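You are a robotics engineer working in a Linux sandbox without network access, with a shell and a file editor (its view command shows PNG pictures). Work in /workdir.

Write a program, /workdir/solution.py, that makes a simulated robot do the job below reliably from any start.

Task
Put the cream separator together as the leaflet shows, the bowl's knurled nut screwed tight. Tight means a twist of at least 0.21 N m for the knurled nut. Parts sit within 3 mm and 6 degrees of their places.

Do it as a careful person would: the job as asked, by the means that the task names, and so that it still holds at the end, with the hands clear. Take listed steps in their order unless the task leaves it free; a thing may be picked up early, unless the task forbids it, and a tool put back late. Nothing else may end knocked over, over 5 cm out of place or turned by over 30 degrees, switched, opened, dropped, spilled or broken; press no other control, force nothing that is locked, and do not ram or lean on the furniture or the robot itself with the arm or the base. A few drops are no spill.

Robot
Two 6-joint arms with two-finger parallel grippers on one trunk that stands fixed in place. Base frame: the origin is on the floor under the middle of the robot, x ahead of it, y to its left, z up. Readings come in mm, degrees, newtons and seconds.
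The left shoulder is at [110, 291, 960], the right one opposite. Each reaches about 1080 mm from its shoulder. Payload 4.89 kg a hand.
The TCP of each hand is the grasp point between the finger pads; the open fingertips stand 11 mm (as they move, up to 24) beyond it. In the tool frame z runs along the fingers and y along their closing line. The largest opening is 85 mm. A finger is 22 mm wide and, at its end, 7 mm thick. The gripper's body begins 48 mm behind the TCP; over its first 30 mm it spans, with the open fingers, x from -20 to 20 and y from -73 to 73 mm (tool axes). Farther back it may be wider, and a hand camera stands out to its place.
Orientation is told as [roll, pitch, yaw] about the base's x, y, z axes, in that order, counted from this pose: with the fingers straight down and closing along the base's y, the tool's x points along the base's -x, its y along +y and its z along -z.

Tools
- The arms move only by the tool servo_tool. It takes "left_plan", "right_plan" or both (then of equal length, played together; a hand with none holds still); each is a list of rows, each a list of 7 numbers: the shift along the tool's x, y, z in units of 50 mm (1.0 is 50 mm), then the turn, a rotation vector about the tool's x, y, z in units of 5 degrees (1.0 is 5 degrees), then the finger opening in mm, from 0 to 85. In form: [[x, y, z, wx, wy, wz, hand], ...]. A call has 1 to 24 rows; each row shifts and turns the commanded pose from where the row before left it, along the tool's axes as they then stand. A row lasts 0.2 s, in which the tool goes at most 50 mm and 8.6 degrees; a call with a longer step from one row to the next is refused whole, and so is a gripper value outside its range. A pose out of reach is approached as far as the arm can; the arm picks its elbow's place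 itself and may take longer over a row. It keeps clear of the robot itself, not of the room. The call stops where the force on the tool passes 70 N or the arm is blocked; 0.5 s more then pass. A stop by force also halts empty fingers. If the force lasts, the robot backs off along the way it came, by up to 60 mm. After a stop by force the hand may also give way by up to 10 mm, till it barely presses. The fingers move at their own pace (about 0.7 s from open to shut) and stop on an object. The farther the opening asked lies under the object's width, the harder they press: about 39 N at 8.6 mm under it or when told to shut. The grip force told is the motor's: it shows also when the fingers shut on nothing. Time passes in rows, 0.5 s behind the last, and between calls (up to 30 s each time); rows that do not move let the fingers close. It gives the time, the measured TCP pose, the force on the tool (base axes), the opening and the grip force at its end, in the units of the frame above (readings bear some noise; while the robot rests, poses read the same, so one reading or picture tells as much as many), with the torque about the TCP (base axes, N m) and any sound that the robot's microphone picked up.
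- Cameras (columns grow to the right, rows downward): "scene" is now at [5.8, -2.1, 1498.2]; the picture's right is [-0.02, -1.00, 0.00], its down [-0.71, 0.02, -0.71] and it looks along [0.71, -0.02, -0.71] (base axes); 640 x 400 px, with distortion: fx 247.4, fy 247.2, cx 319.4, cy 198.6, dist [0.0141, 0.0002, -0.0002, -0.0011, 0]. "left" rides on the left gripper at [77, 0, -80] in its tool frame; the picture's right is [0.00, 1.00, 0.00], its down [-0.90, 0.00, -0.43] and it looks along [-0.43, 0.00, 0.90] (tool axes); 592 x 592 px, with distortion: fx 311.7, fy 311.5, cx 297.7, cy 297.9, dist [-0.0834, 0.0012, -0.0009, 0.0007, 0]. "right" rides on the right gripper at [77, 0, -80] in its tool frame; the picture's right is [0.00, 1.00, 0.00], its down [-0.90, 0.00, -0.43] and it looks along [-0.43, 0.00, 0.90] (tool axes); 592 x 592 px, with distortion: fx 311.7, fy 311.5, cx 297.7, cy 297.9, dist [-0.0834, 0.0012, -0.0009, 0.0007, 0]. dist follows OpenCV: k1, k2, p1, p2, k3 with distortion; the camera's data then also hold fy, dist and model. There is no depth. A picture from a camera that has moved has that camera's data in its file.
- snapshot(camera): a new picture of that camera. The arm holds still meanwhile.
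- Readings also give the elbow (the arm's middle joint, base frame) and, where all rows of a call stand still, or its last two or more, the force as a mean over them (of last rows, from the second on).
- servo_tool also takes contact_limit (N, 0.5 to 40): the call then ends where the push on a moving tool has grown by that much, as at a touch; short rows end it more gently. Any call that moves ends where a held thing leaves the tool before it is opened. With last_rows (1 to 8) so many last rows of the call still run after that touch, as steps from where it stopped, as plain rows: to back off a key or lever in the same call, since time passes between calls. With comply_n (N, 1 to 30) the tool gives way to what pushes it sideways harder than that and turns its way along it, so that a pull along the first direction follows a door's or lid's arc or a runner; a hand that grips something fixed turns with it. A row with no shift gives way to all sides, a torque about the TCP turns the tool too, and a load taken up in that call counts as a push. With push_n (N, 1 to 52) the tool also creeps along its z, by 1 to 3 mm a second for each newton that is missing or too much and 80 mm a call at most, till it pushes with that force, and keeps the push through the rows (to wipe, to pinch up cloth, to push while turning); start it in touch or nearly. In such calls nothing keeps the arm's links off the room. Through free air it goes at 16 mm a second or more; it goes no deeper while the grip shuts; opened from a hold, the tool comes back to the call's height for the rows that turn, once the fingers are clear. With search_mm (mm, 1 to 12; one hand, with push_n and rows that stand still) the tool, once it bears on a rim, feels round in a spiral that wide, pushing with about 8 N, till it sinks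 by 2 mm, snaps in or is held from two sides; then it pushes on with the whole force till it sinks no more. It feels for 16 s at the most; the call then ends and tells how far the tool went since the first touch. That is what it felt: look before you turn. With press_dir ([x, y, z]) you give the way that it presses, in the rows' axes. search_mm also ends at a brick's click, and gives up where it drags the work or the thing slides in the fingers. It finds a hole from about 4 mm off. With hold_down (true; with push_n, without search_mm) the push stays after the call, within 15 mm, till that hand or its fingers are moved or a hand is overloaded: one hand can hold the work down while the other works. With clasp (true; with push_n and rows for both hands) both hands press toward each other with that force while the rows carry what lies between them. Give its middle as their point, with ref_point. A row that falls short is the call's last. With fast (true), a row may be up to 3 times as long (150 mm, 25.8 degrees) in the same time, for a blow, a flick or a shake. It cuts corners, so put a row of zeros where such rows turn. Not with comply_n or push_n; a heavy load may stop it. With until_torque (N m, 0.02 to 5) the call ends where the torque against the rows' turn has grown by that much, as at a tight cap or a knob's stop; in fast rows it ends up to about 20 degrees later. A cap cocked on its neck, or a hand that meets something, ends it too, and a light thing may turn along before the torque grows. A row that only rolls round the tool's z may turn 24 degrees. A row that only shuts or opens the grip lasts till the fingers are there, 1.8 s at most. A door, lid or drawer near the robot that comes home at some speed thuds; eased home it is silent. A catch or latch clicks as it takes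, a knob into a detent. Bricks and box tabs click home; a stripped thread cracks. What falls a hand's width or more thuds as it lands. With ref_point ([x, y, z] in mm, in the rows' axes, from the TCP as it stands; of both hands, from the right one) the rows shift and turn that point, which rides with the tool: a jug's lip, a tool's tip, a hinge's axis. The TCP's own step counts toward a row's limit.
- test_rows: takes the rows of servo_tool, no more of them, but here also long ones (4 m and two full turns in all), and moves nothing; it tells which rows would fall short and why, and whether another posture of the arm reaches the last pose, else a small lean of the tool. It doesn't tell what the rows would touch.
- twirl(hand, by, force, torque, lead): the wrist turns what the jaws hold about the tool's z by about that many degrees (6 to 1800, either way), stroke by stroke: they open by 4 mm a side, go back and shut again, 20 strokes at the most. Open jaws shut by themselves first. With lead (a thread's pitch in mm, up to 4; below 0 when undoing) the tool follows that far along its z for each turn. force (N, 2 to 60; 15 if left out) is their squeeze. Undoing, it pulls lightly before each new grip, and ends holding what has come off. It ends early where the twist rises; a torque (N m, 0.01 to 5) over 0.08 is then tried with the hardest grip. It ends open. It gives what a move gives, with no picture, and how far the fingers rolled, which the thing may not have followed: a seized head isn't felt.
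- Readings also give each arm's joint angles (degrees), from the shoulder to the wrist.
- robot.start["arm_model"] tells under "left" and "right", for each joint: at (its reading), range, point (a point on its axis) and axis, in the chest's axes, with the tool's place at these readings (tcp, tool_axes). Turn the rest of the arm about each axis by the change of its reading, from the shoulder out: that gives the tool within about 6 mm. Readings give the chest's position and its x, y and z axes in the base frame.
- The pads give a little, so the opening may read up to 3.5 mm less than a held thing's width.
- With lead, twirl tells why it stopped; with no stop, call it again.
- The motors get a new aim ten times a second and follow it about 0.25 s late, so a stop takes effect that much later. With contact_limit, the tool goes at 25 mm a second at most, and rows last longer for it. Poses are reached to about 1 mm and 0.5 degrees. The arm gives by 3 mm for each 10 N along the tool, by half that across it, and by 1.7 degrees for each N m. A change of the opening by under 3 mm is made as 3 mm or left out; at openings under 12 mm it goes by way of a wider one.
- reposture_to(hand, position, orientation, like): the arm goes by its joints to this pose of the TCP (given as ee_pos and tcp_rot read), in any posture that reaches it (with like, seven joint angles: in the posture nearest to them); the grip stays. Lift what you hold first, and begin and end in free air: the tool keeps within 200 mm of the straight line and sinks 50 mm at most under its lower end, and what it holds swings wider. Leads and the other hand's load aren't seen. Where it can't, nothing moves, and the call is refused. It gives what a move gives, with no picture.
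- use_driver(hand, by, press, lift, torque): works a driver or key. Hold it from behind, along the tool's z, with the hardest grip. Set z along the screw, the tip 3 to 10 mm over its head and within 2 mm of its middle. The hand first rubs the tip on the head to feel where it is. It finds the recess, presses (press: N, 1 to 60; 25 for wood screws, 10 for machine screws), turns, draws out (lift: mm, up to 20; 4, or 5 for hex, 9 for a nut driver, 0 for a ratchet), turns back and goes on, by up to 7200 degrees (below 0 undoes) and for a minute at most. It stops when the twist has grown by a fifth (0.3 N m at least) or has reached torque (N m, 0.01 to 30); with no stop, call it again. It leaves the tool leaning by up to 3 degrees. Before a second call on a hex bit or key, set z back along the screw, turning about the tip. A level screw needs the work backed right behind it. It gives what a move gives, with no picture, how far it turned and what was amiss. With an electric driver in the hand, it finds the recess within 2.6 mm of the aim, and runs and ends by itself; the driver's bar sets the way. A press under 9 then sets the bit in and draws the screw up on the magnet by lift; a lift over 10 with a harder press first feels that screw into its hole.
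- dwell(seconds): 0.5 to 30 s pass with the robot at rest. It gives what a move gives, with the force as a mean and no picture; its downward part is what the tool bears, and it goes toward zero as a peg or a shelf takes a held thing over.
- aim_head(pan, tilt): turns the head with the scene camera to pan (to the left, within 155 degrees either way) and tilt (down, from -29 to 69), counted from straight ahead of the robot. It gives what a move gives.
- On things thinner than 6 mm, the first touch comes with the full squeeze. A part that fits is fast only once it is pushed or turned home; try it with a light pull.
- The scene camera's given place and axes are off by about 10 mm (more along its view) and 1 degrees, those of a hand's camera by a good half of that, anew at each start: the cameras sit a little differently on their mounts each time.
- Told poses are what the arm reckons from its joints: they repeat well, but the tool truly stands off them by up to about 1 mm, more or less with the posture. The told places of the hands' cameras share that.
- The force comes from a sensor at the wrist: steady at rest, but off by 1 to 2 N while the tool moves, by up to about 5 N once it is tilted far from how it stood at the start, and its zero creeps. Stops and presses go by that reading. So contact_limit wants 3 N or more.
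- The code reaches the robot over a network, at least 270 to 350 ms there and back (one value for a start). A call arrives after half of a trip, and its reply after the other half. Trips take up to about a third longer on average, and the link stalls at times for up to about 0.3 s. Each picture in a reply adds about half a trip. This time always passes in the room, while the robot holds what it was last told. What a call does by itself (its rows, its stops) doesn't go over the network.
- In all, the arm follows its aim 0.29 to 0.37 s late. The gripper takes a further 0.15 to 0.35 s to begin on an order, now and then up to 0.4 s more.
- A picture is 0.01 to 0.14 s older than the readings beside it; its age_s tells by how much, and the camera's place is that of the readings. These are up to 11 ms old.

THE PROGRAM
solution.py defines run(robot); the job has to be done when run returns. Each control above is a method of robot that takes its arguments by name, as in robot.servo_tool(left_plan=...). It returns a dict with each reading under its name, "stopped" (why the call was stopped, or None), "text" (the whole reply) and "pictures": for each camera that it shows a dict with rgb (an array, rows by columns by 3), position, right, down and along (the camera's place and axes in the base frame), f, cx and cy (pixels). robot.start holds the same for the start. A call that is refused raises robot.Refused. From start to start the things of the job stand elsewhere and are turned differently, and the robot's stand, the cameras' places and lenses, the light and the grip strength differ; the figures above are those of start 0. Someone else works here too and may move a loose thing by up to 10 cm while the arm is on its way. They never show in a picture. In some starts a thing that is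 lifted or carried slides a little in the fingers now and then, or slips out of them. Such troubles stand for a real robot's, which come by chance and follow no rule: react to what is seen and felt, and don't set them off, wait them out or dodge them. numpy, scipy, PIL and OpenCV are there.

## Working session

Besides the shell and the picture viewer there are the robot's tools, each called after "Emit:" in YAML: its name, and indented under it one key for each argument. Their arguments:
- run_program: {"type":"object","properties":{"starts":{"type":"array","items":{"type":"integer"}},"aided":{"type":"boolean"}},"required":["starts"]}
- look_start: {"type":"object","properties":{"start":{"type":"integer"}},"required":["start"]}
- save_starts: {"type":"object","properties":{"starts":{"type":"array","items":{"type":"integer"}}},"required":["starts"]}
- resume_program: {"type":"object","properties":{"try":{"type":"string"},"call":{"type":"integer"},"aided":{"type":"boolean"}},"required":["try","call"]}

Start 0 reads:
time: 0.0
left_ee_pos: [535.4, 460.7, 1103.2]
left_tcp_rot: [0.0, 0.0, 0.0]
left_force: [0.0, 0.0, 0.0]
left_moment: [0.0, 0.0, 0.0]
left_grip_width: 85.1
left_gripper_force: 0.0
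left_joint angles: [-21.3, -4.3, 0.0, 100.0, 95.6, 90.0, -21.3]
left_elbow: [32.9, 402.1, 1384.0]
right_ee_pos: [548.3, -116.8, 1078.9]
right_tcp_rot: [0.1, 0.0, -0.1]
right_force: [0.0, 0.0, 0.0]
right_moment: [0.0, 0.0, 0.0]
right_grip_width: 85.1
right_gripper_force: 0.1
right_joint angles: [18.4, 9.6, 0.0, 88.9, 98.6, 89.9, 18.4]
right_elbow: [125.1, -390.9, 1379.1]
chest position: [-0.0, -0.0, 960.0]
chest axes: [[1.0, -0.0004, 0.0], [0.0004, 1.0, 0.0], [0.0, 0.0, 1.0]]
head pan, tilt: [-1.3, 45.1]
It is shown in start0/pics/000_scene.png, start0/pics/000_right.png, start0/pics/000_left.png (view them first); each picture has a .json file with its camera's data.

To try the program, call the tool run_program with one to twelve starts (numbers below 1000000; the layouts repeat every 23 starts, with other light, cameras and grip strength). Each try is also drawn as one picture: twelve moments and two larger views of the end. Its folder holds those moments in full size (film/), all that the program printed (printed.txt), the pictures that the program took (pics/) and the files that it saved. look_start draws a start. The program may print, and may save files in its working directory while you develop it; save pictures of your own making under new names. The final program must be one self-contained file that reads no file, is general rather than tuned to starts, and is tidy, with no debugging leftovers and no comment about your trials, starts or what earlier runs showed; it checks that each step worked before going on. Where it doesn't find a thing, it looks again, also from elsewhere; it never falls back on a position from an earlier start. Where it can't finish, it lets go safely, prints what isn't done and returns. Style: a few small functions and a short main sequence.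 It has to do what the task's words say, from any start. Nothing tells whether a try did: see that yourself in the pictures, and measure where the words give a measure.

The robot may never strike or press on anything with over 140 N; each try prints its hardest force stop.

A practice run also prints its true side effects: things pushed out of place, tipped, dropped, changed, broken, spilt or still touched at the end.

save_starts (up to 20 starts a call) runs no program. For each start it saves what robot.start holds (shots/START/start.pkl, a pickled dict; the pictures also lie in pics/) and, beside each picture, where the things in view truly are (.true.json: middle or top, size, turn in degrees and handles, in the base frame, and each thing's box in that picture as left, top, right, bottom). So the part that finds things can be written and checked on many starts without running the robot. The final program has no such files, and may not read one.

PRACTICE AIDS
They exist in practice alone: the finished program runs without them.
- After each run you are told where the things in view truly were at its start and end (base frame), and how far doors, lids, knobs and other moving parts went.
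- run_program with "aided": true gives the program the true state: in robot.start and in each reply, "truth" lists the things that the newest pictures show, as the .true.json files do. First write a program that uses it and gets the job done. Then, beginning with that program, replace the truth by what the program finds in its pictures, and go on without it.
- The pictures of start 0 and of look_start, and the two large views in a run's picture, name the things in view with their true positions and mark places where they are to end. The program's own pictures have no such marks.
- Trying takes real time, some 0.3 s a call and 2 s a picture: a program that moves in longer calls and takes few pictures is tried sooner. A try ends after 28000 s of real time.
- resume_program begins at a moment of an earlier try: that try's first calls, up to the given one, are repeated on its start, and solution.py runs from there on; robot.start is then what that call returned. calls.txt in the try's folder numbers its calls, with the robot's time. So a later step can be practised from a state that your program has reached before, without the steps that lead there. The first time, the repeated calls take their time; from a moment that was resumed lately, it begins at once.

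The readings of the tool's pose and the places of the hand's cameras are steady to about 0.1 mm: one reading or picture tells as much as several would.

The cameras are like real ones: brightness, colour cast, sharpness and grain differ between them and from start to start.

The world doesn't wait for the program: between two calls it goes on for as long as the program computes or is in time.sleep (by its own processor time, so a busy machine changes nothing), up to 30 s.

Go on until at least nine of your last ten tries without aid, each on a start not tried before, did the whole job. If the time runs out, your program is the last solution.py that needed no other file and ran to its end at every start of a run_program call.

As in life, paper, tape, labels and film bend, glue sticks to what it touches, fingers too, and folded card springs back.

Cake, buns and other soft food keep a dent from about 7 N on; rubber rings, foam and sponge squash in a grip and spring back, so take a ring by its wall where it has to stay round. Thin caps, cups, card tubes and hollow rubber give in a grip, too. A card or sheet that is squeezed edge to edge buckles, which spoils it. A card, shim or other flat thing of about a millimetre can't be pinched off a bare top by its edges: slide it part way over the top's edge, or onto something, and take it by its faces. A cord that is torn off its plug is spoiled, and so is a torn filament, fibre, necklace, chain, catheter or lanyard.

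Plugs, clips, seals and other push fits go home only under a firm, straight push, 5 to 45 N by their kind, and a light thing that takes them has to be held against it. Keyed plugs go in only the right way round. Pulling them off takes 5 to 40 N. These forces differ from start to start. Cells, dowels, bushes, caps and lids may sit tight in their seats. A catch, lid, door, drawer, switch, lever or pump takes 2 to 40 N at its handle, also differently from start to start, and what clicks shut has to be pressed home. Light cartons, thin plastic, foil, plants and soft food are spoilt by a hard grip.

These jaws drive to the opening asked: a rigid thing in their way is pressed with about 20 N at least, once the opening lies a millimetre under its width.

```bash
cd /workdir; ls -laR . | head -50; cat start0/pics/*.json; nproc; free -g; python3 -c "import cv2, scipy, numpy; print(cv2.__version__, scipy.__version__, numpy.__version__)"
```

```text
.:
total 16
drwxr-xr-x  4 agent agent 4096 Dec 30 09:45 .
drwxr-xr-x 22 root  root  4096 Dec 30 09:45 ..
drwxr-xr-x  2 agent agent 4096 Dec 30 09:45 pics
drwxr-xr-x  3 agent agent 4096 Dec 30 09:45 start0

./pics:
total 8
drwxr-xr-x 2 agent agent 4096 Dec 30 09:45 .
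drwxr-xr-x 4 agent agent 4096 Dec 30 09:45 ..

./start0:
total 12
drwxr-xr-x 3 agent agent 4096 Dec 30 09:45 .
drwxr-xr-x 4 agent agent 4096 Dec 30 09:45 ..
drwxr-xr-x 2 agent agent 4096 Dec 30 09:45 pics

./start0/pics:
total 1268
drwxr-xr-x 2 agent agent   4096 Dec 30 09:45 .
drwxr-xr-x 3 agent agent   4096 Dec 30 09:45 ..
-rw-r--r-- 1 agent agent    274 Jan  1  1970 000_left.json
-rw-r--r-- 1 agent agent 449534 Jan  1  1970 000_left.png
-rw-r--r-- 1 agent agent    270 Jan  1  1970 000_right.json
-rw-r--r-- 1 agent agent 480654 Jan  1  1970 000_right.png
-rw-r--r-- 1 agent agent    272 Jan  1  1970 000_scene.json
-rw-r--r-- 1 agent agent 342466 Jan  1  1970 000_scene.png
{"position": [458.8, 460.7, 1182.7], "right": [0.0006, 1.0, -0.0004], "down": [0.9026, -0.0004, 0.4306], "along": [0.4306, -0.0006, -0.9026], "f": 311.7, "cx": 297.7, "cy": 297.9, "fy": 311.5, "dist": [-0.0834, 0.0012, -0.0009, 0.0007, 0], "model": "radial", "age_s": 0.025}{"position": [471.9, -115.9, 1158.6], "right": [0.0007, 1.0, 0.0012], "down": [0.9024, -0.0011, 0.431], "along": [0.431, 0.0008, -0.9024], "f": 311.7, "cx": 297.7, "cy": 297.9, "fy": 311.5, "dist": [-0.0834, 0.0012, -0.0009, 0.0007, 0], "model": "radial", "age_s": 0.05}{"position": [5.8, -2.1, 1498.2], "right": [-0.0233, -0.9997, 0.0], "down": [-0.7085, 0.0165, -0.7055], "along": [0.7053, -0.0164, -0.7087], "f": 247.4, "cx": 319.4, "cy": 198.6, "fy": 247.2, "dist": [0.0141, 0.0002, -0.0002, -0.0011, 0], "model": "radial", "age_s": 0.03}2
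               total        used        free      shared  buff/cache   available
Mem:               3           0           3           0           0           3
Swap:              0           0           0
4.12.0 1.16.1 2.3.5
```

View /workdir/start0/pics/000_scene.png

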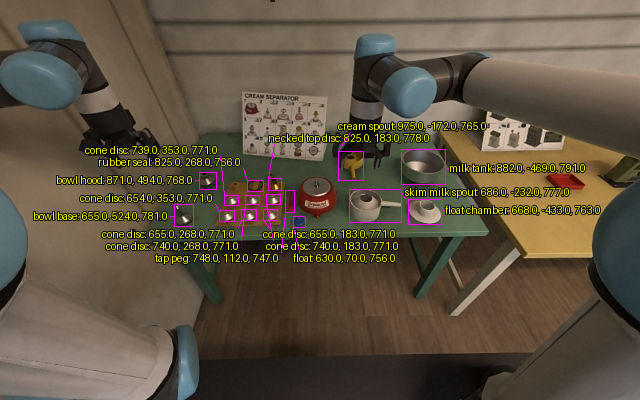

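View /workdir/start0/pics/000_right.png

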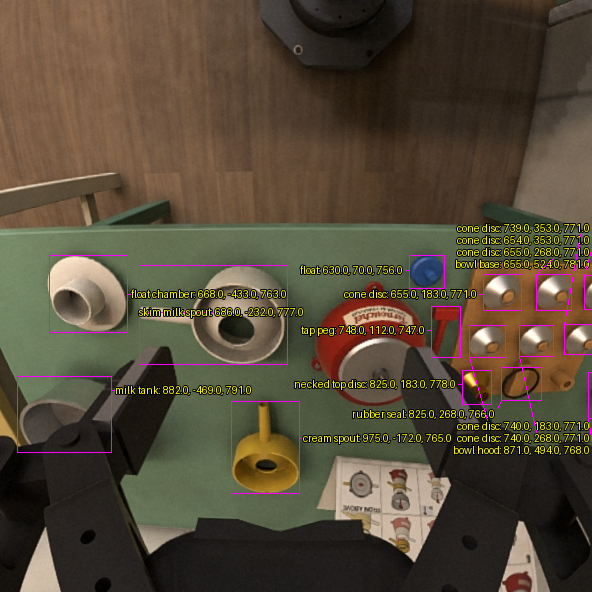

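View /workdir/start0/pics/000_left.png

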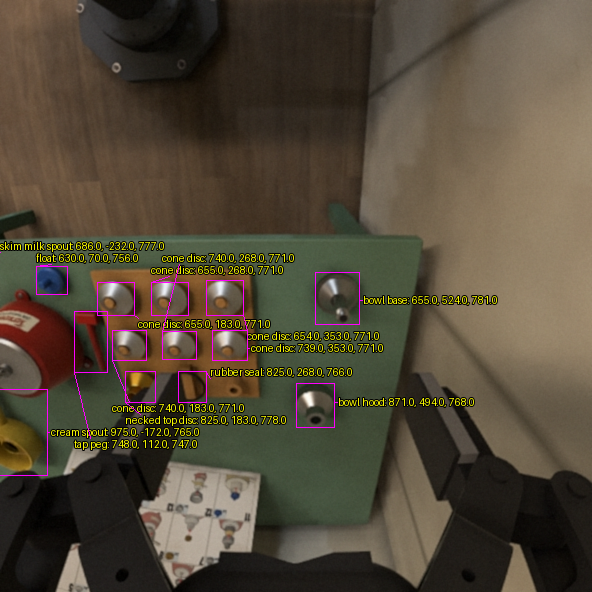

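Emit:
save_starts:
  starts: [0,1,2,3,4,5,6,7,8,9,10,11]

```text
shots/0: start.pkl, pics/000_scene.true.json, pics/000_right.true.json, pics/000_left.true.json
shots/1: start.pkl, pics/000_scene.true.json, pics/000_right.true.json, pics/000_left.true.json
shots/2: start.pkl, pics/000_scene.true.json, pics/000_right.true.json, pics/000_left.true.json
shots/3: start.pkl, pics/000_scene.true.json, pics/000_right.true.json, pics/000_left.true.json
shots/4: start.pkl, pics/000_scene.true.json, pics/000_right.true.json, pics/000_left.true.json
shots/5: start.pkl, pics/000_scene.true.json, pics/000_right.true.json, pics/000_left.true.json
shots/6: start.pkl, pics/000_scene.true.json, pics/000_right.true.json, pics/000_left.true.json
shots/7: start.pkl, pics/000_scene.true.json, pics/000_right.true.json, pics/000_left.true.json
shots/8: start.pkl, pics/000_scene.true.json, pics/000_right.true.json, pics/000_left.true.json
shots/9: start.pkl, pics/000_scene.true.json, pics/000_right.true.json, pics/000_left.true.json
shots/10: start.pkl, pics/000_scene.true.json, pics/000_right.true.json, pics/000_left.true.json
shots/11: start.pkl, pics/000_scene.true.json, pics/000_right.true.json, pics/000_left.true.json
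```

Emit:
save_starts:
  starts: [12,13,14,15,16,17,18,19,20,21,22]

```text
shots/12: start.pkl, pics/000_scene.true.json, pics/000_right.true.json, pics/000_left.true.json
shots/13: start.pkl, pics/000_scene.true.json, pics/000_right.true.json, pics/000_left.true.json
shots/14: start.pkl, pics/000_scene.true.json, pics/000_right.true.json, pics/000_left.true.json
shots/15: start.pkl, pics/000_scene.true.json, pics/000_right.true.json, pics/000_left.true.json
shots/16: start.pkl, pics/000_scene.true.json, pics/000_right.true.json, pics/000_left.true.json
shots/17: start.pkl, pics/000_scene.true.json, pics/000_right.true.json, pics/000_left.true.json
shots/18: start.pkl, pics/000_scene.true.json, pics/000_right.true.json, pics/000_left.true.json
shots/19: start.pkl, pics/000_scene.true.json, pics/000_right.true.json, pics/000_left.true.json
shots/20: start.pkl, pics/000_scene.true.json, pics/000_right.true.json, pics/000_left.true.json
shots/21: start.pkl, pics/000_scene.true.json, pics/000_right.true.json, pics/000_left.true.json
shots/22: start.pkl, pics/000_scene.true.json, pics/000_right.true.json, pics/000_left.true.json
```

```bash
cd /workdir; ls shots shots/0 shots/0/pics; cat shots/0/pics/000_scene.true.json; python3 -c "
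import pickle
d=pickle.load(open('shots/0/start.pkl','rb'))
for k,v in d.items():
    if k=='pictures':
        for c,p in v.items(): print(c,{a:(b if a!='rgb' else b.shape) for a,b in p.items()})
    else: print(k,':',v)
"
```

```text
shots:
0
1
10
11
12
13
14
15
16
17
18
19
2
20
21
22
3
4
5
6
7
8
9

shots/0:
pics
start.pkl

shots/0/pics:
000_left.json
000_left.png
000_left.true.json
000_right.json
000_right.png
000_right.true.json
000_scene.json
000_scene.png
000_scene.true.json
{"time_s": 0.0, "things": [{"name": "bowl base", "centre": [655.0, 524.0, 781.0], "size": [68.0, 68.0, 83.0], "yaw": -161.0, "tilt": 0, "foot_top_z": [740.0, 823.0], "box": [174, 204, 193, 226]}, {"name": "rubber seal", "centre": [825.0, 268.0, 766.0], "size": [68.0, 68.0, 4.0], "yaw": -90.0, "tilt": 0, "foot_top_z": [764.0, 768.0], "box": [247, 180, 263, 191]}, {"name": "cone disc", "centre": [655.0, 183.0, 771.0], "size": [56.0, 56.0, 18.0], "yaw": -90.0, "tilt": 0, "foot_top_z": [762.0, 779.0], "box": [263, 209, 277, 220]}, {"name": "cone disc", "centre": [655.0, 268.0, 771.0], "size": [56.0, 56.0, 18.0], "yaw": -90.0, "tilt": 0, "foot_top_z": [762.0, 779.0], "box": [241, 209, 256, 220]}, {"name": "cone disc", "centre": [654.0, 353.0, 771.0], "size": [56.0, 56.0, 18.0], "yaw": -90.0, "tilt": 0, "foot_top_z": [762.0, 779.0], "box": [219, 210, 234, 221]}, {"name": "cone disc", "centre": [740.0, 183.0, 771.0], "size": [56.0, 56.0, 18.0], "yaw": -90.0, "tilt": 0, "foot_top_z": [762.0, 779.0], "box": [266, 194, 280, 204]}, {"name": "cone disc", "centre": [740.0, 268.0, 771.0], "size": [56.0, 56.0, 18.0], "yaw": -90.0, "tilt": 0, "foot_top_z": [762.0, 779.0], "box": [245, 195, 259, 204]}, {"name": "cone disc", "centre": [739.0, 353.0, 771.0], "size": [56.0, 56.0, 18.0], "yaw": -90.0, "tilt": 0, "foot_top_z":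 [762.0, 779.0], "box": [224, 195, 238, 205]}, {"name": "necked top disc", "centre": [825.0, 183.0, 778.0], "size": [56.0, 56.0, 33.0], "yaw": -90.0, "tilt": 0, "foot_top_z": [762.0, 795.0], "box": [268, 178, 281, 190]}, {"name": "bowl hood", "centre": [871.0, 494.0, 768.0], "size": [68.0, 68.0, 57.0], "yaw": 143.0, "tilt": 0, "foot_top_z": [740.0, 797.0], "box": [199, 172, 216, 189]}, {"name": "skim milk spout", "centre": [686.0, -232.0, 777.0], "size": [204.0, 124.0, 74.0], "yaw": 88.0, "tilt": 0, "foot_top_z": [740.0, 814.0], "box": [349, 189, 401, 222]}, {"name": "cream spout", "centre": [975.0, -172.0, 765.0], "size": [204.0, 124.0, 50.0], "yaw": 180.0, "tilt": 0, "foot_top_z": [740.0, 790.0], "box": [338, 151, 363, 180]}, {"name": "float chamber", "centre": [668.0, -433.0, 763.0], "size": [124.0, 124.0, 47.0], "yaw": 13.0, "tilt": 0, "foot_top_z": [740.0, 787.0], "box": [408, 199, 441, 224]}, {"name": "float", "centre": [630.0, 70.0, 756.0], "size": [46.0, 46.0, 32.0], "yaw": -32.0, "tilt": 0, "foot_top_z": [740.0, 772.0], "box": [293, 216, 305, 227]}, {"name": "milk tank", "centre": [882.0, -469.0, 791.0], "size": [182.0, 182.0, 103.0], "yaw": 6.0, "tilt": 0, "foot_top_z": [740.0, 843.0], "box": [401, 149, 445, 184]}, {"name": "tap peg", "centre": [748.0, 112.0, 747.0], "size": [38.0, 14.0, 120.0], "yaw": -92.0, "tilt": 89, "foot_top_z": [739.0, 754.0], "box": [285, 190, 294, 212]}]}stopped : None
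text : time: 0.0
left_ee_pos: [535.4, 460.7, 1103.2]
left_tcp_rot: [0.0, 0.0, 0.0]
left_force: [0.0, 0.0, 0.0]
left_moment: [0.0, 0.0, 0.0]
left_grip_width: 85.1
left_gripper_force: 0.0
left_joint angles: [-21.3, -4.3, 0.0, 100.0, 95.6, 90.0, -21.3]
left_elbow: [32.9, 402.1, 1384.0]
right_ee_pos: [548.3, -116.8, 1078.9]
right_tcp_rot: [0.1, 0.0, -0.1]
right_force: [0.0, 0.0, 0.0]
right_moment: [0.0, 0.0, 0.0]
right_grip_width: 85.1
right_gripper_force: 0.1
right_joint angles: [18.4, 9.6, 0.0, 88.9, 98.6, 89.9, 18.4]
right_elbow: [125.1, -390.9, 1379.1]
chest position: [-0.0, -0.0, 960.0]
chest axes: [[1.0, -0.0004, 0.0], [0.0004, 1.0, 0.0], [0.0, 0.0, 1.0]]
head pan, tilt: [-1.3, 45.1]
time : 0.0
left_ee_pos : [535.4, 460.7, 1103.2]
left_tcp_rot : [0.0, 0.0, 0.0]
left_force : [0.0, 0.0, 0.0]
left_moment : [0.0, 0.0, 0.0]
left_grip_width : 85.1
left_gripper_force : 0.0
left_joint angles : [-21.3, -4.3, 0.0, 100.0, 95.6, 90.0, -21.3]
left_elbow : [32.9, 402.1, 1384.0]
right_ee_pos : [548.3, -116.8, 1078.9]
right_tcp_rot : [0.1, 0.0, -0.1]
right_force : [0.0, 0.0, 0.0]
right_moment : [0.0, 0.0, 0.0]
right_grip_width : 85.1
right_gripper_force : 0.1
right_joint angles : [18.4, 9.6, 0.0, 88.9, 98.6, 89.9, 18.4]
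right_elbow : [125.1, -390.9, 1379.1]
chest position : [-0.0, -0.0, 960.0]
chest axes : [[1.0, -0.0004, 0.0], [0.0004, 1.0, 0.0], [0.0, 0.0, 1.0]]
head pan, tilt : [-1.3, 45.1]
scene {'position': array([   5.8,   -2.1, 1498.2]), 'right': array([-0.0233, -0.9997,  0.    ]), 'down': array([-0.7085,  0.0165, -0.7055]), 'along': array([ 0.7053, -0.0164, -0.7087]), 'f': 247.4, 'cx': 319.4, 'cy': 198.6, 'fy': 247.2, 'dist': array([ 0.0141,  0.0002, -0.0002, -0.0011,  0.    ]), 'model': 'radial', 'age_s': 0.03, 'rgb': (400, 640, 3)}
right {'position': array([ 471.9, -115.9, 1158.6]), 'right': array([7.0e-04, 1.0e+00, 1.2e-03]), 'down': array([ 0.9024, -0.0011,  0.431 ]), 'along': array([ 4.310e-01,  8.000e-04, -9.024e-01]), 'f': 311.7, 'cx': 297.7, 'cy': 297.9, 'fy': 311.5, 'dist': array([-0.0834,  0.0012, -0.0009,  0.0007,  0.    ]), 'model': 'radial', 'age_s': 0.05, 'rgb': (592, 592, 3)}
left {'position': array([ 458.8,  460.7, 1182.7]), 'right': array([ 6.e-04,  1.e+00, -4.e-04]), 'down': array([ 9.026e-01, -4.000e-04,  4.306e-01]), 'along': array([ 4.306e-01, -6.000e-04, -9.026e-01]), 'f': 311.7, 'cx': 297.7, 'cy': 297.9, 'fy': 311.5, 'dist': array([-0.0834,  0.0012, -0.0009,  0.0007,  0.    ]), 'model': 'radial', 'age_s': 0.025, 'rgb': (592, 592, 3)}
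arm_model : {'left': {'at': [-21.25, -4.34, 0.0, 99.98, 95.62, 90.0, -21.27], 'range': [[-170.0, 170.0], [-95.0, 112.0], [0.0, 0.0], [2.0, 164.0], [-66.0, 273.0], [-170.0, 170.0], [-175.0, 175.0]], 'point': [[60.0, 420.0, 0.0], [110.0, 291.4, 0.0], [110.0, 291.4, 0.0], [32.5, 401.8, 423.8], [396.1, 543.2, 385.3], [442.2, 424.8, 385.3], [535.3, 461.1, 285.3]], 'axis': [[0.0, 0.0, -1.0], [-0.3625, 0.932, 0.0], [0.0, 0.0, 0.0], [-0.3625, 0.932, 0.0], [0.3625, -0.932, 0.0], [0.932, 0.3625, -0.0002], [0.0002, 0.0001, 1.0]], 'slides': [False, False, False, False, False, False, False], 'tcp': [535.3, 461.1, 143.2], 'tool_axes': [[-1.0, 0.0003, 0.0002], [0.0003, 1.0, -0.0001], [-0.0002, -0.0001, -1.0]]}, 'right': {'at': [18.37, 9.65, 0.0, 88.92, 98.63, 89.93, 18.4], 'range': [[-170.0, 170.0], [-95.0, 112.0], [0.0, 0.0], [2.0, 164.0], [-66.0, 273.0], [-170.0, 170.0], [-175.0, 175.0]], 'point': [[60.0, -420.0, 0.0], [16.5, -289.0, 0.0], [16.5, -289.0, 0.0], [125.4, -390.9, 419.0], [493.3, -268.7, 360.6], [453.2, -148.2, 360.6], [548.2, -116.6, 260.8]], 'axis': [[0.0, 0.0, 1.0], [-0.3152, 0.949, 0.0], [0.0, 0.0, 0.0], [-0.3152, 0.949, 0.0], [0.3152, -0.949, 0.0], [-0.949, -0.3152, -0.0011], [0.0007, 0.0015, -1.0]], 'slides': [False, False, False, False, False, False, False], 'tcp': [548.3, -116.3, 118.7], 'tool_axes': [[-1.0, 0.0006, -0.0007], [0.0006, 1.0, 0.0015], [0.0007, 0.0015, -1.0]]}}
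```

```bash
cd /workdir; cat > tab.py <<'E'
import json,pickle,numpy as np
for s in range(23):
    T={}
    for c in ('scene','left','right'):
        for t in json.load(open(f'shots/{s}/pics/000_{c}.true.json'))['things']:
            T[(t['name'],tuple(t['centre']))]=t
    d=pickle.load(open(f'shots/{s}/start.pkl','rb'))
    print('---',s,d['left_ee_pos'],d['right_ee_pos'],d['head pan, tilt'],d['chest position'])
    n=0;o=[]
    for (k,c),t in sorted(T.items()):
        if k=='cone disc': n+=1; continue
        o.append(f"{k.split()[-2] if ' ' in k else ''}{k.split()[-1][:5]} {int(c[0])},{int(c[1])},{int(t['foot_top_z'][0])} y{int(t['yaw'])}")
    print('discs',n,'; '.join(o))
E
python3 tab.py
python3 - <<'E'
from PIL import Image
W=Image.new('RGB',(1920,1600))
for i in range(12):
    W.paste(Image.open(f'/workdir/shots/{i}/pics/000_scene.png'),((i%3)*640,(i//3)*400))
W.save('/workdir/pics/m.png')
E
```

```text
--- 0 [535.4, 460.7, 1103.2] [548.3, -116.8, 1078.9] [-1.3, 45.1] [-0.0, -0.0, 960.0]
discs 6 bowlbase 655,524,740 y-161; bowlhood 871,494,740 y143; creamspout 975,-172,740 y180; float 630,70,740 y-32; floatchamb 668,-433,740 y13; milktank 882,-469,740 y6; topdisc 825,183,762 y-90; rubberseal 825,268,764 y-90; milkspout 686,-232,740 y88; tappeg 748,112,739 y-92
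--- 1 [478.7, 497.8, 1122.3] [560.3, 4.0, 1030.5] [8.1, 46.7] [0.0, -0.0, 960.1]
discs 6 bowlbase 702,619,740 y-9; bowlhood 817,624,740 y-49; creamspout 991,-115,740 y-3; float 1015,16,740 y162; floatchamb 635,-322,740 y-139; milktank 870,-352,740 y106; topdisc 805,273,762 y-92; rubberseal 808,358,764 y-92; milkspout 680,-79,740 y-69; tappeg 655,518,739 y-115
--- 2 [501.0, 455.2, 1076.5] [551.7, -99.7, 1120.7] [2.7, 45.8] [-0.0, 0.0, 960.1]
discs 6 bowlbase 695,500,740 y25; bowlhood 902,488,740 y-129; creamspout 903,-239,740 y170; float 879,-90,740 y-96; floatchamb 759,-468,740 y80; milktank 973,-536,740 y22; topdisc 918,158,762 y-87; rubberseal 914,243,764 y-87; milkspout 642,-224,740 y-73; tappeg 622,442,739 y-96
--- 3 [480.6, 388.5, 1116.3] [536.4, -162.9, 1119.7] [-1.0, 43.0] [0.1, 0.0, 960.1]
discs 6 bowlbase 754,482,740 y123; bowlhood 953,454,740 y93; creamspout 1112,-263,740 y0; float 958,81,740 y-82; floatchamb 751,-508,740 y169; milktank 994,-556,740 y-81; topdisc 872,163,762 y-86; rubberseal 866,248,764 y-86; milkspout 778,-230,740 y-134; tappeg 946,277,739 y25
--- 4 [487.5, 276.8, 1135.2] [667.1, -209.3, 1033.9] [-4.8, 44.1] [0.0, 0.1, 960.0]
discs 6 bowlbase 689,388,740 y112; bowlhood 918,284,740 y-167; creamspout 1028,-259,740 y-10; float 882,-127,740 y158; floatchamb 693,-477,740 y169; milktank 924,-538,740 y-144; topdisc 808,105,762 y-93; rubberseal 813,190,764 y-93; milkspout 722,-225,740 y-179; tappeg 713,466,739 y120
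--- 5 [506.6, 239.6, 1088.1] [524.3, -195.5, 1107.9] [-1.4, 44.8] [0.0, 0.1, 959.8]
discs 6 bowlbase 792,430,740 y87; bowlhood 670,422,740 y83; creamspout 912,-281,740 y54; float 956,-93,740 y26; floatchamb 760,-486,740 y83; milktank 971,-536,740 y-156; topdisc 833,121,762 y-87; rubberseal 829,206,764 y-87; milkspout 670,-293,740 y89; tappeg 888,40,739 y-45
--- 6 [574.4, 423.3, 1084.1] [557.4, -57.1, 1084.6] [-0.1, 43.3] [0.0, -0.2, 960.0]
discs 6 bowlbase 707,531,740 y-3; bowlhood 956,472,740 y-173; creamspout 854,-268,740 y-106; float 637,26,740 y-152; floatchamb 684,-526,740 y77; milktank 875,-497,740 y179; topdisc 856,145,762 y-92; rubberseal 858,230,764 y-92; milkspout 661,-235,740 y94; tappeg 625,336,733 y17
--- 7 [482.5, 382.1, 1126.6] [471.9, -51.1, 1108.0] [-1.7, 43.7] [-0.0, 0.2, 959.9]
discs 6 bowlbase 807,556,740 y12; bowlhood 976,524,740 y146; creamspout 880,-171,740 y-99; float 719,153,740 y99; floatchamb 840,-463,740 y-134; milktank 1095,-342,740 y-96; topdisc 865,240,762 y-91; rubberseal 866,325,764 y-91; milkspout 717,-224,740 y86; tappeg 985,228,739 y9
--- 8 [633.9, 371.7, 1063.5] [535.3, -167.0, 1129.5] [-0.2, 35.9] [-0.3, -0.1, 960.2]
discs 6 bowlbase 673,370,740 y43; bowlhood 783,450,740 y110; creamspout 940,-280,740 y-158; float 620,-154,740 y-11; floatchamb 726,-580,740 y43; milktank 978,-519,740 y83; topdisc 820,71,762 y-94; rubberseal 825,155,764 y-94; milkspout 672,-362,740 y82; tappeg 908,289,739 y20
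--- 9 [506.8, 403.6, 1111.8] [622.9, -135.9, 1051.0] [-0.6, 45.2] [-0.1, 0.0, 960.1]
discs 6 bowlbase 659,473,740 y37; bowlhood 822,557,740 y55; creamspout 936,-135,740 y-104; float 606,72,740 y146; floatchamb 678,-499,740 y173; milktank 893,-464,740 y-84; topdisc 816,165,762 y-93; rubberseal 821,250,764 y-93; milkspout 662,-232,740 y87; tappeg 924,332,739 y-14
--- 10 [513.6, 358.5, 1075.5] [554.2, -80.3, 1040.9] [1.1, 43.5] [-0.1, 0.2, 960.0]
discs 6 bowlbase 679,465,740 y148; bowlhood 808,512,740 y-127; creamspout 873,-238,740 y-108; float 944,-48,740 y-48; floatchamb 792,-458,740 y113; milktank 1093,-449,740 y10; topdisc 866,186,762 y-89; rubberseal 864,271,764 y-89; milkspout 711,-225,740 y86; tappeg 898,524,739 y-47
--- 11 [486.4, 360.2, 1051.3] [599.9, -85.0, 1069.0] [-4.0, 44.5] [-0.1, 0.0, 960.0]
discs 6 bowlbase 657,472,740 y-161; bowlhood 771,539,740 y-5; creamspout 943,-220,740 y173; float 619,46,740 y-149; floatchamb 668,-563,740 y-160; milktank 972,-558,740 y-66; topdisc 835,170,762 y-91; rubberseal 836,255,764 y-91; milkspout 679,-297,740 y106; tappeg 792,445,739 y-5
--- 12 [518.7, 383.9, 1094.5] [543.4, -136.2, 1106.1] [-2.3, 39.5] [0.2, 0.1, 960.2]
discs 6 bowlbase 776,463,740 y-166; bowlhood 933,358,740 y13; creamspout 867,-336,740 y-100; float 979,-59,740 y-157; floatchamb 802,-581,740 y-117; milktank 1020,-578,740 y-79; topdisc 900,79,762 y-91; rubberseal 902,164,764 y-91; milkspout 685,-298,740 y-92; tappeg 776,351,739 y-67
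--- 13 [485.3, 380.1, 1027.7] [558.0, -49.6, 1086.2] [2.6, 45.0] [-0.1, 0.1, 960.0]
discs 6 bowlbase 693,525,740 y-24; bowlhood 831,500,740 y134; creamspout 925,-106,740 y17; float 917,47,740 y-106; floatchamb 663,-412,740 y-41; milktank 904,-456,740 y-60; topdisc 824,200,762 y-84; rubberseal 815,285,764 y-84; milkspout 675,-186,740 y82; tappeg 975,190,739 y-145
--- 14 [458.8, 418.3, 1132.8] [558.2, -45.3, 1088.4] [-0.7, 45.2] [0.0, -0.0, 960.1]
discs 6 bowlbase 623,461,740 y161; bowlhood 743,440,740 y-164; creamspout 1001,-173,740 y-176; float 903,-377,740 y-153; floatchamb 694,-482,740 y11; milktank 942,-526,740 y178; topdisc 881,168,762 y-87; rubberseal 877,252,764 y-87; milkspout 633,-265,740 y78; tappeg 906,381,740 y-122
--- 15 [634.5, 477.7, 1076.8] [472.8, -37.3, 1136.7] [0.0, 46.4] [0.0, -0.0, 960.0]
discs 6 bowlbase 833,539,740 y32; bowlhood 911,319,740 y0; creamspout 899,-195,740 y-105; float 924,26,740 y-135; floatchamb 647,-460,740 y88; milktank 850,-450,740 y-157; topdisc 818,227,762 y-85; rubberseal 810,312,764 y-85; milkspout 675,-190,740 y90; tappeg 817,149,734 y-110
--- 16 [571.2, 306.9, 1052.5] [554.0, -89.7, 1063.9] [-7.9, 46.1] [0.1, -0.1, 960.1]
discs 6 bowlbase 688,376,740 y-165; bowlhood 903,504,740 y159; creamspout 1100,-216,740 y83; float 657,-65,740 y20; floatchamb 712,-539,740 y-142; milktank 941,-552,740 y-41; topdisc 941,66,762 y-101; rubberseal 957,149,764 y-101; milkspout 768,-272,740 y-104; tappeg 943,418,739 y-112
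--- 17 [536.5, 523.9, 1135.2] [474.2, -1.5, 1107.0] [2.6, 43.1] [0.2, 0.0, 959.9]
discs 6 bowlbase 694,582,740 y153; bowlhood 798,583,740 y104; creamspout 1038,-51,740 y16; float 967,272,740 y107; floatchamb 758,-432,740 y-118; milktank 1022,-302,740 y78; topdisc 864,278,762 y-85; rubberseal 857,363,764 y-85; milkspout 742,-180,740 y68; tappeg 905,469,733 y0
--- 18 [595.8, 434.4, 1109.6] [590.5, -79.9, 1040.7] [1.2, 42.9] [-0.0, 0.1, 960.0]
discs 6 bowlbase 882,496,740 y2; bowlhood 705,573,740 y-170; creamspout 951,-200,740 y-83; float 677,85,740 y55; floatchamb 771,-487,740 y15; milktank 980,-497,740 y75; topdisc 869,209,762 y-84; rubberseal 861,293,764 y-84; milkspout 750,-247,740 y68; tappeg 968,367,739 y-15
--- 19 [554.4, 491.4, 1135.8] [472.5, -33.1, 1133.0] [3.1, 45.1] [-0.1, 0.1, 960.1]
discs 6 bowlbase 662,490,740 y-93; bowlhood 855,520,740 y-166; creamspout 848,-208,740 y-88; float 968,-208,740 y-127; floatchamb 682,-470,740 y102; milktank 940,-522,740 y101; topdisc 806,160,762 y-88; rubberseal 802,245,764 y-88; milkspout 661,-237,740 y94; tappeg 655,554,739 y146
--- 20 [570.8, 461.8, 1088.0] [595.1, -93.8, 1041.7] [-2.7, 44.5] [-0.0, 0.1, 959.9]
discs 6 bowlbase 732,451,740 y-87; bowlhood 908,521,740 y-151; creamspout 989,-190,740 y46; float 914,-34,740 y175; floatchamb 658,-505,740 y-125; milktank 956,-461,740 y-70; topdisc 870,150,762 y-90; rubberseal 870,235,764 y-90; milkspout 674,-209,740 y96; tappeg 930,210,739 y5
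--- 21 [614.3, 494.7, 1116.0] [543.8, -135.2, 1031.7] [2.4, 43.3] [0.1, 0.0, 960.2]
discs 6 bowlbase 722,474,740 y13; bowlhood 913,541,740 y0; creamspout 1043,-166,740 y92; float 931,69,740 y94; floatchamb 721,-436,740 y-11; milktank 963,-471,740 y-75; topdisc 866,164,762 y-88; rubberseal 862,249,764 y-88; milkspout 747,-209,740 y-107; tappeg 988,221,739 y-21
--- 22 [542.6, 352.0, 1076.8] [551.4, -101.5, 1121.0] [-0.3, 44.2] [-0.2, -0.1, 960.2]
discs 6 bowlbase 654,483,740 y-142; bowlhood 787,516,740 y54; creamspout 869,-261,740 y0; float 948,-112,740 y-118; floatchamb 695,-563,740 y7; milktank 919,-499,740 y-57; topdisc 803,180,762 y-89; rubberseal 802,265,764 y-89; milkspout 651,-214,740 y89; tappeg 926,53,739 y67
```

View /workdir/pics/m.png

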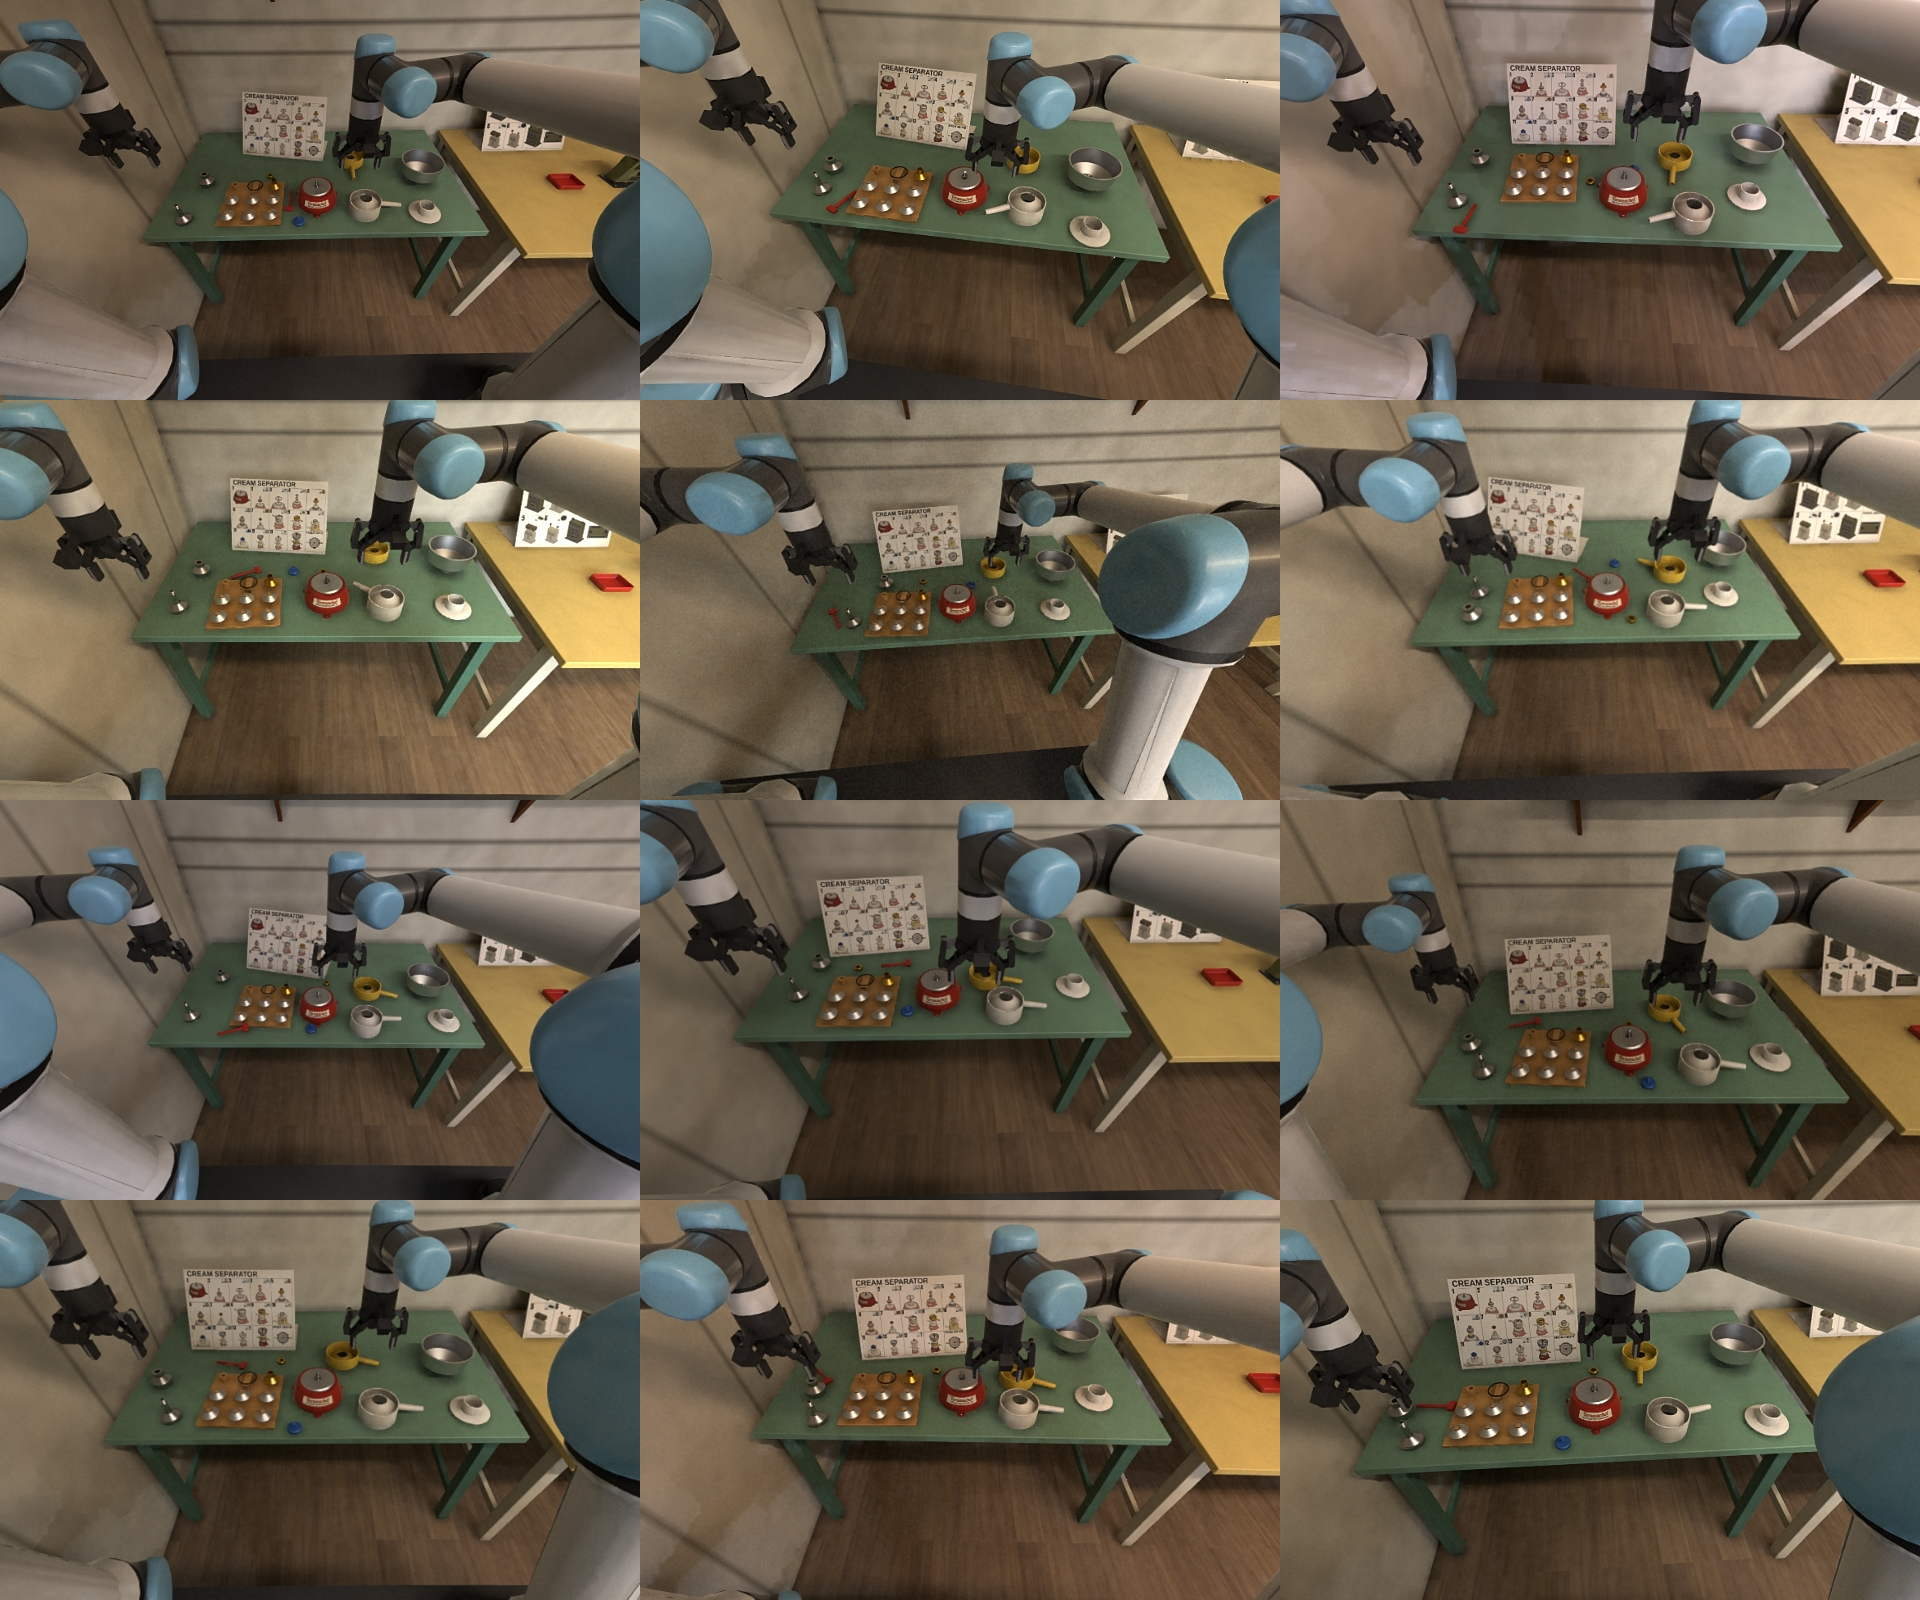

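```bash
mkdir -p /workdir/dev; cd /workdir; cat shots/*/pics/*.true.json | grep -o '"name": "[^"]*"' | sort | uniq -c
cat > dev/base.py <<'E'
import numpy as np, cv2, pickle
from scipy.spatial.transform import Rotation as Rot
R0=np.diag([-1.,1.,-1.])
def rot(rpy): return Rot.from_euler('xyz',rpy,degrees=True).as_matrix()@R0
def ray(p,uv):
    K=np.array([[p['f'],0,p['cx']],[0,p['fy'],p['cy']],[0,0,1.]])
    n=cv2.undistortPointsIter(np.array(uv,float).reshape(-1,1,2),K,np.array(p['dist'],float),None,None,(3,30,1e-9)).reshape(-1,2)
    return n[:,:1]*np.array(p['right'])+n[:,1:]*np.array(p['down'])+np.array(p['along'])
def onz(p,uv,z):
    d=ray(p,uv);o=np.array(p['position']);return o+d*((z-o[2])/d[:,2:])
def proj(p,X):
    d=np.asarray(X,float).reshape(-1,3)-p['position']
    z=d@np.array(p['along']);x=d@np.array(p['right'])/z;y=d@np.array(p['down'])/z
    k1,k2,p1,p2,k3=p['dist'];r=x*x+y*y;g=1+k1*r+k2*r*r+k3*r**3
    return np.c_[p['f']*(x*g+2*p1*x*y+p2*(r+2*x*x))+p['cx'],p['fy']*(y*g+p1*(r+2*y*y)+2*p2*x*y)+p['cy']]
class Arm:
    def __init__(s,robot,side):
        s.robot=robot;s.side=side;s.take(robot.start);s.p=s.pos.copy();s.R=s.Rm.copy();s.g=min(85,s.width)
    def take(s,r):
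        s.r=r;s.pos=np.array(r[s.side+'_ee_pos'],float);s.Rm=rot(r[s.side+'_tcp_rot']);s.width=r[s.side+'_grip_width'];s.f=np.array(r[s.side+'_force']);s.m=np.array(r[s.side+'_moment'])
    def rows(s,p,R,g,step=40,ang=8):
        rv=Rot.from_matrix(s.R.T@R).as_rotvec(degrees=True)
        n=max(1,int(np.ceil(max(np.linalg.norm(p-s.p)/step,np.linalg.norm(rv)/ang))))
        out=[];Rk=s.R
        for k in range(n):
            out.append([*(Rk.T@(p-s.p)/n/50),*(rv/n/5),g]);Rk=Rk@Rot.from_rotvec(rv/n,degrees=True).as_matrix()
        return [[float(v) for v in r] for r in out]
    def go(s,p=None,R=None,g=None,step=40,ang=8,still=0,**kw):
        p=s.p if p is None else np.array(p,float);R=s.R if R is None else R;g=s.g if g is None else g
        rows=s.rows(p,R,g,step,ang)+[[0]*6+[float(g)]]*still
        for i in range(0,len(rows),24):
            r=s.robot.servo_tool(**{s.side+'_plan':rows[i:i+24]},**kw);s.take(r)
            if r['stopped']:break
        s.g=g
        if r['stopped']: s.p=s.pos.copy();s.R=s.Rm.copy();print('STOP',r['stopped'])
        else: s.p=p.copy();s.R=R
        return r
    def show(s,tag=''):
        print(tag,s.side,'t',s.r['time'],'pos',s.pos,'cmd',s.p.round(1),'rot',s.r[s.side+'_tcp_rot'],'F',s.f,'M',s.m,'w',s.width,'gf',s.r[s.side+'_gripper_force'],s.r['stopped'])
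    def snap(s):
        r=s.robot.snapshot(camera=s.side);s.take(r);return r['pictures'][s.side]
    def cam_at(s,target,dist,R,off=(0,0)):
        al=R@np.array([-.43,0,.903]);dn=R@np.array([-.903,0,-.43]);rt=R@np.array([0,1.,0])
        c=np.array(target,float)-dist*(al+off[0]*rt+off[1]*dn)
        return c-R@np.array([77,0,-80.])
E
python3 - <<'E'
import sys;sys.path.insert(0,'/workdir/dev')
from base import *
d=pickle.load(open('/workdir/shots/0/start.pkl','rb'))
P=d['pictures']
print(onz(P['scene'],[(244,154),(325,160),(318,205)],740))
print(onz(P['left'],[(262,473),(100,458)],740))
print(onz(P['right'],[(336,457),(440,462),(380,380)],740))
E
```

```text
     69 "name": "bowl base"
     69 "name": "bowl hood"
    414 "name": "cone disc"
     69 "name": "cream spout"
     69 "name": "float chamber"
     69 "name": "float"
     69 "name": "milk tank"
     69 "name": "necked top disc"
     69 "name": "rubber seal"
     69 "name": "skim milk spout"
     69 "name": "tap peg"
[[1100.41516813  368.57747599  740.        ]
 [1038.58651145  -54.82255662  740.        ]
 [ 722.41033325  -12.8597624   740.        ]]
[[1105.7813391   379.86758274  740.        ]
 [1075.60094688    8.43109459  740.        ]]
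[[1031.37075144  -37.90451465  740.        ]
 [1057.70954843  185.14114853  740.        ]
 [ 829.32308501   26.44734572  740.        ]]
```

```bash
cd /workdir; cat dev/base.py > solution.py; cat >> solution.py <<'E'
def run(robot):
    L=Arm(robot,'left');Rr=Arm(robot,'right')
    print(robot.start.get('truth'))
    Rr.go(Rr.p+[0,-200,30])
    R=rot([0,-35,-8])
    L.go([600,250,1050],R);L.show()
    L.go(L.cam_at([1090,170,880],330,R,(0,-.2)),R);L.show();L.snap()
    for y,z in((290,950),(180,950),(70,950),(70,860),(180,860),(290,860)):
        x=1070+(y-170)*.14+(z-740)*.25
        p=L.cam_at([x,y,z],190,R,(0,-.25));print(p)
        p[2]=max(p[2],900)
        L.go(p,R);L.show();L.snap()
    print(L.r['text'])
E
```

```text
(no output)
```

Emit:
run_program:
  starts: [0]
  aided: true

```text
start 0: the program crashed; ended at 8 s after 4 calls; force stops 0; side effects: none; picture: runs/003_start0/film.png
truly, at the start (base frame, mm): bowl base middle [655.0, 524.0, 781.0], turned -161.0 degrees; rubber seal middle [825.0, 268.0, 766.0], turned -90.0 degrees; cone disc middle [655.0, 183.0, 771.0], turned -90.0 degrees; cone disc middle [655.0, 268.0, 771.0], turned -90.0 degrees; cone disc middle [654.0, 353.0, 771.0], turned -90.0 degrees; cone disc middle [740.0, 183.0, 771.0], turned -90.0 degrees; cone disc middle [740.0, 268.0, 771.0], turned -90.0 degrees; cone disc middle [739.0, 353.0, 771.0], turned -90.0 degrees; necked top disc middle [825.0, 183.0, 778.0], turned -90.0 degrees; bowl hood middle [871.0, 494.0, 768.0], turned 143.0 degrees; skim milk spout middle [686.0, -232.0, 777.0], turned 88.0 degrees; cream spout middle [975.0, -172.0, 765.0], turned 180.0 degrees; float chamber middle [668.0, -433.0, 763.0], turned 13.0 degrees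; float middle [630.0, 70.0, 756.0], turned -32.0 degrees; milk tank middle [882.0, -469.0, 791.0], turned 6.0 degrees; tap peg middle [748.0, 112.0, 747.0], turned -92.0 degrees
truly, at the end (base frame, mm): bowl base middle [655.0, 524.0, 781.0], turned -161.0 degrees; rubber seal middle [825.0, 268.0, 766.0], turned -90.0 degrees; cone disc middle [655.0, 183.0, 771.0], turned -90.0 degrees; cone disc middle [655.0, 268.0, 771.0], turned -90.0 degrees; cone disc middle [654.0, 353.0, 771.0], turned -90.0 degrees; cone disc middle [740.0, 183.0, 771.0], turned -90.0 degrees; cone disc middle [740.0, 268.0, 771.0], turned -90.0 degrees; cone disc middle [739.0, 353.0, 771.0], turned -90.0 degrees; necked top disc middle [825.0, 183.0, 778.0], turned -90.0 degrees; bowl hood middle [871.0, 494.0, 768.0], turned 143.0 degrees; skim milk spout middle [686.0, -232.0, 777.0], turned 88.0 degrees; cream spout middle [975.0, -172.0, 765.0], turned 180.0 degrees; float chamber middle [668.0, -433.0, 763.0], turned 13.0 degrees; float middle [630.0, 70.0, 756.0], turned -32.0 degrees; milk tank middle [882.0, -469.0, 791.0], turned 6.0 degrees; tap peg middle [748.0, 112.0, 747.0], turned -92.0 degrees
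 -90.0, 'tilt': 0, 'foot_top_z': [762.0, 779.0]}, {'name': 'cone disc', 'centre': [739.0, 353.0, 771.0], 'size': [56.0, 56.0, 18.0], 'yaw': -90.0, 'tilt': 0, 'foot_top_z': [762.0, 779.0]}, {'name': 'necked top disc', 'centre': [825.0, 183.0, 778.0], 'size': [56.0, 56.0, 33.0], 'yaw': -90.0, 'tilt': 0, 'foot_top_z': [762.0, 795.0]}, {'name': 'bowl hood', 'centre': [871.0, 494.0, 768.0], 'size': [68.0, 68.0, 57.0], 'yaw': 143.0, 'tilt': 0, 'foot_top_z': [740.0, 797.0]}, {'name': 'skim milk spout', 'centre': [686.0, -232.0, 777.0], 'size': [204.0, 124.0, 74.0], 'yaw': 88.0, 'tilt': 0, 'foot_top_z': [740.0, 814.0]}, {'name': 'cream spout', 'centre': [975.0, -172.0, 765.0], 'size': [204.0, 124.0, 50.0], 'yaw': 180.0, 'tilt': 0, 'foot_top_z': [740.0, 790.0]}, {'name': 'float chamber', 'centre': [668.0, -433.0, 763.0], 'size': [124.0, 124.0, 47.0], 'yaw': 13.0, 'tilt': 0, 'foot_top_z': [740.0, 787.0]}, {'name': 'float', 'centre': [630.0, 70.0, 756.0], 'size': [46.0, 46.0, 32.0], 'yaw': -32.0, 'tilt': 0, 'foot_top_z': [740.0, 772.0]}, {'name': 'milk tank', 'centre': [882.0, -469.0, 791.0], 'size': [182.0, 182.0, 103.0], 'yaw': 6.0, 'tilt': 0, 'foot_top_z': [740.0, 843.0]}, {'name': 'tap peg', 'centre': [748.0, 112.0, 747.0], 'size': [38.0, 14.0, 120.0], 'yaw': -92.0, 'tilt': 89, 'foot_top_z': [739.0, 754.0]}]
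 left t 4.3 pos [ 599.8  250.  1050.4] cmd [ 600.  250. 1050.] rot [0.1, -34.9, -8.2] F [-0.5  0.6  1.2] M [-0.07  0.06 -0.06] w 85.1 gf 0.1 None
 left t 7.1 pos [ 944.9  190.8 1079.3] cmd [ 945.8  190.3 1078.8] rot [0.0, -34.8, -8.2] F [-0.4  0.3  1.7] M [-0.03  0.08 -0.05] w 85.1 gf 0.1 None
Traceback (most recent call last):
  File "solution.py", line 52, in run
    L.go(L.cam_at([1090,170,880],330,R,(0,-.2)),R);L.show();L.snap()
                                                            ~~~~~~^^
  File "solution.py", line 41, in snap
    r=s.robot.snapshot(camera=s.side);s.take(r);return r['pictures'][s.side]
                                      ~~~~~~^^^
  File "solution.py", line 20, in take
    s.r=r;s.pos=np.array(r[s.side+'_ee_pos'],float);s.Rm=rot(r[s.side+'_tcp_rot']);s.width=r[s.side+'_grip_width'];s.f=np.array(r[s.side+'_force']);s.m=np.array(r[s.side+'_moment'])
                         ~^^^^^^^^^^^^^^^^^^
KeyError: 'left_ee_pos'
```

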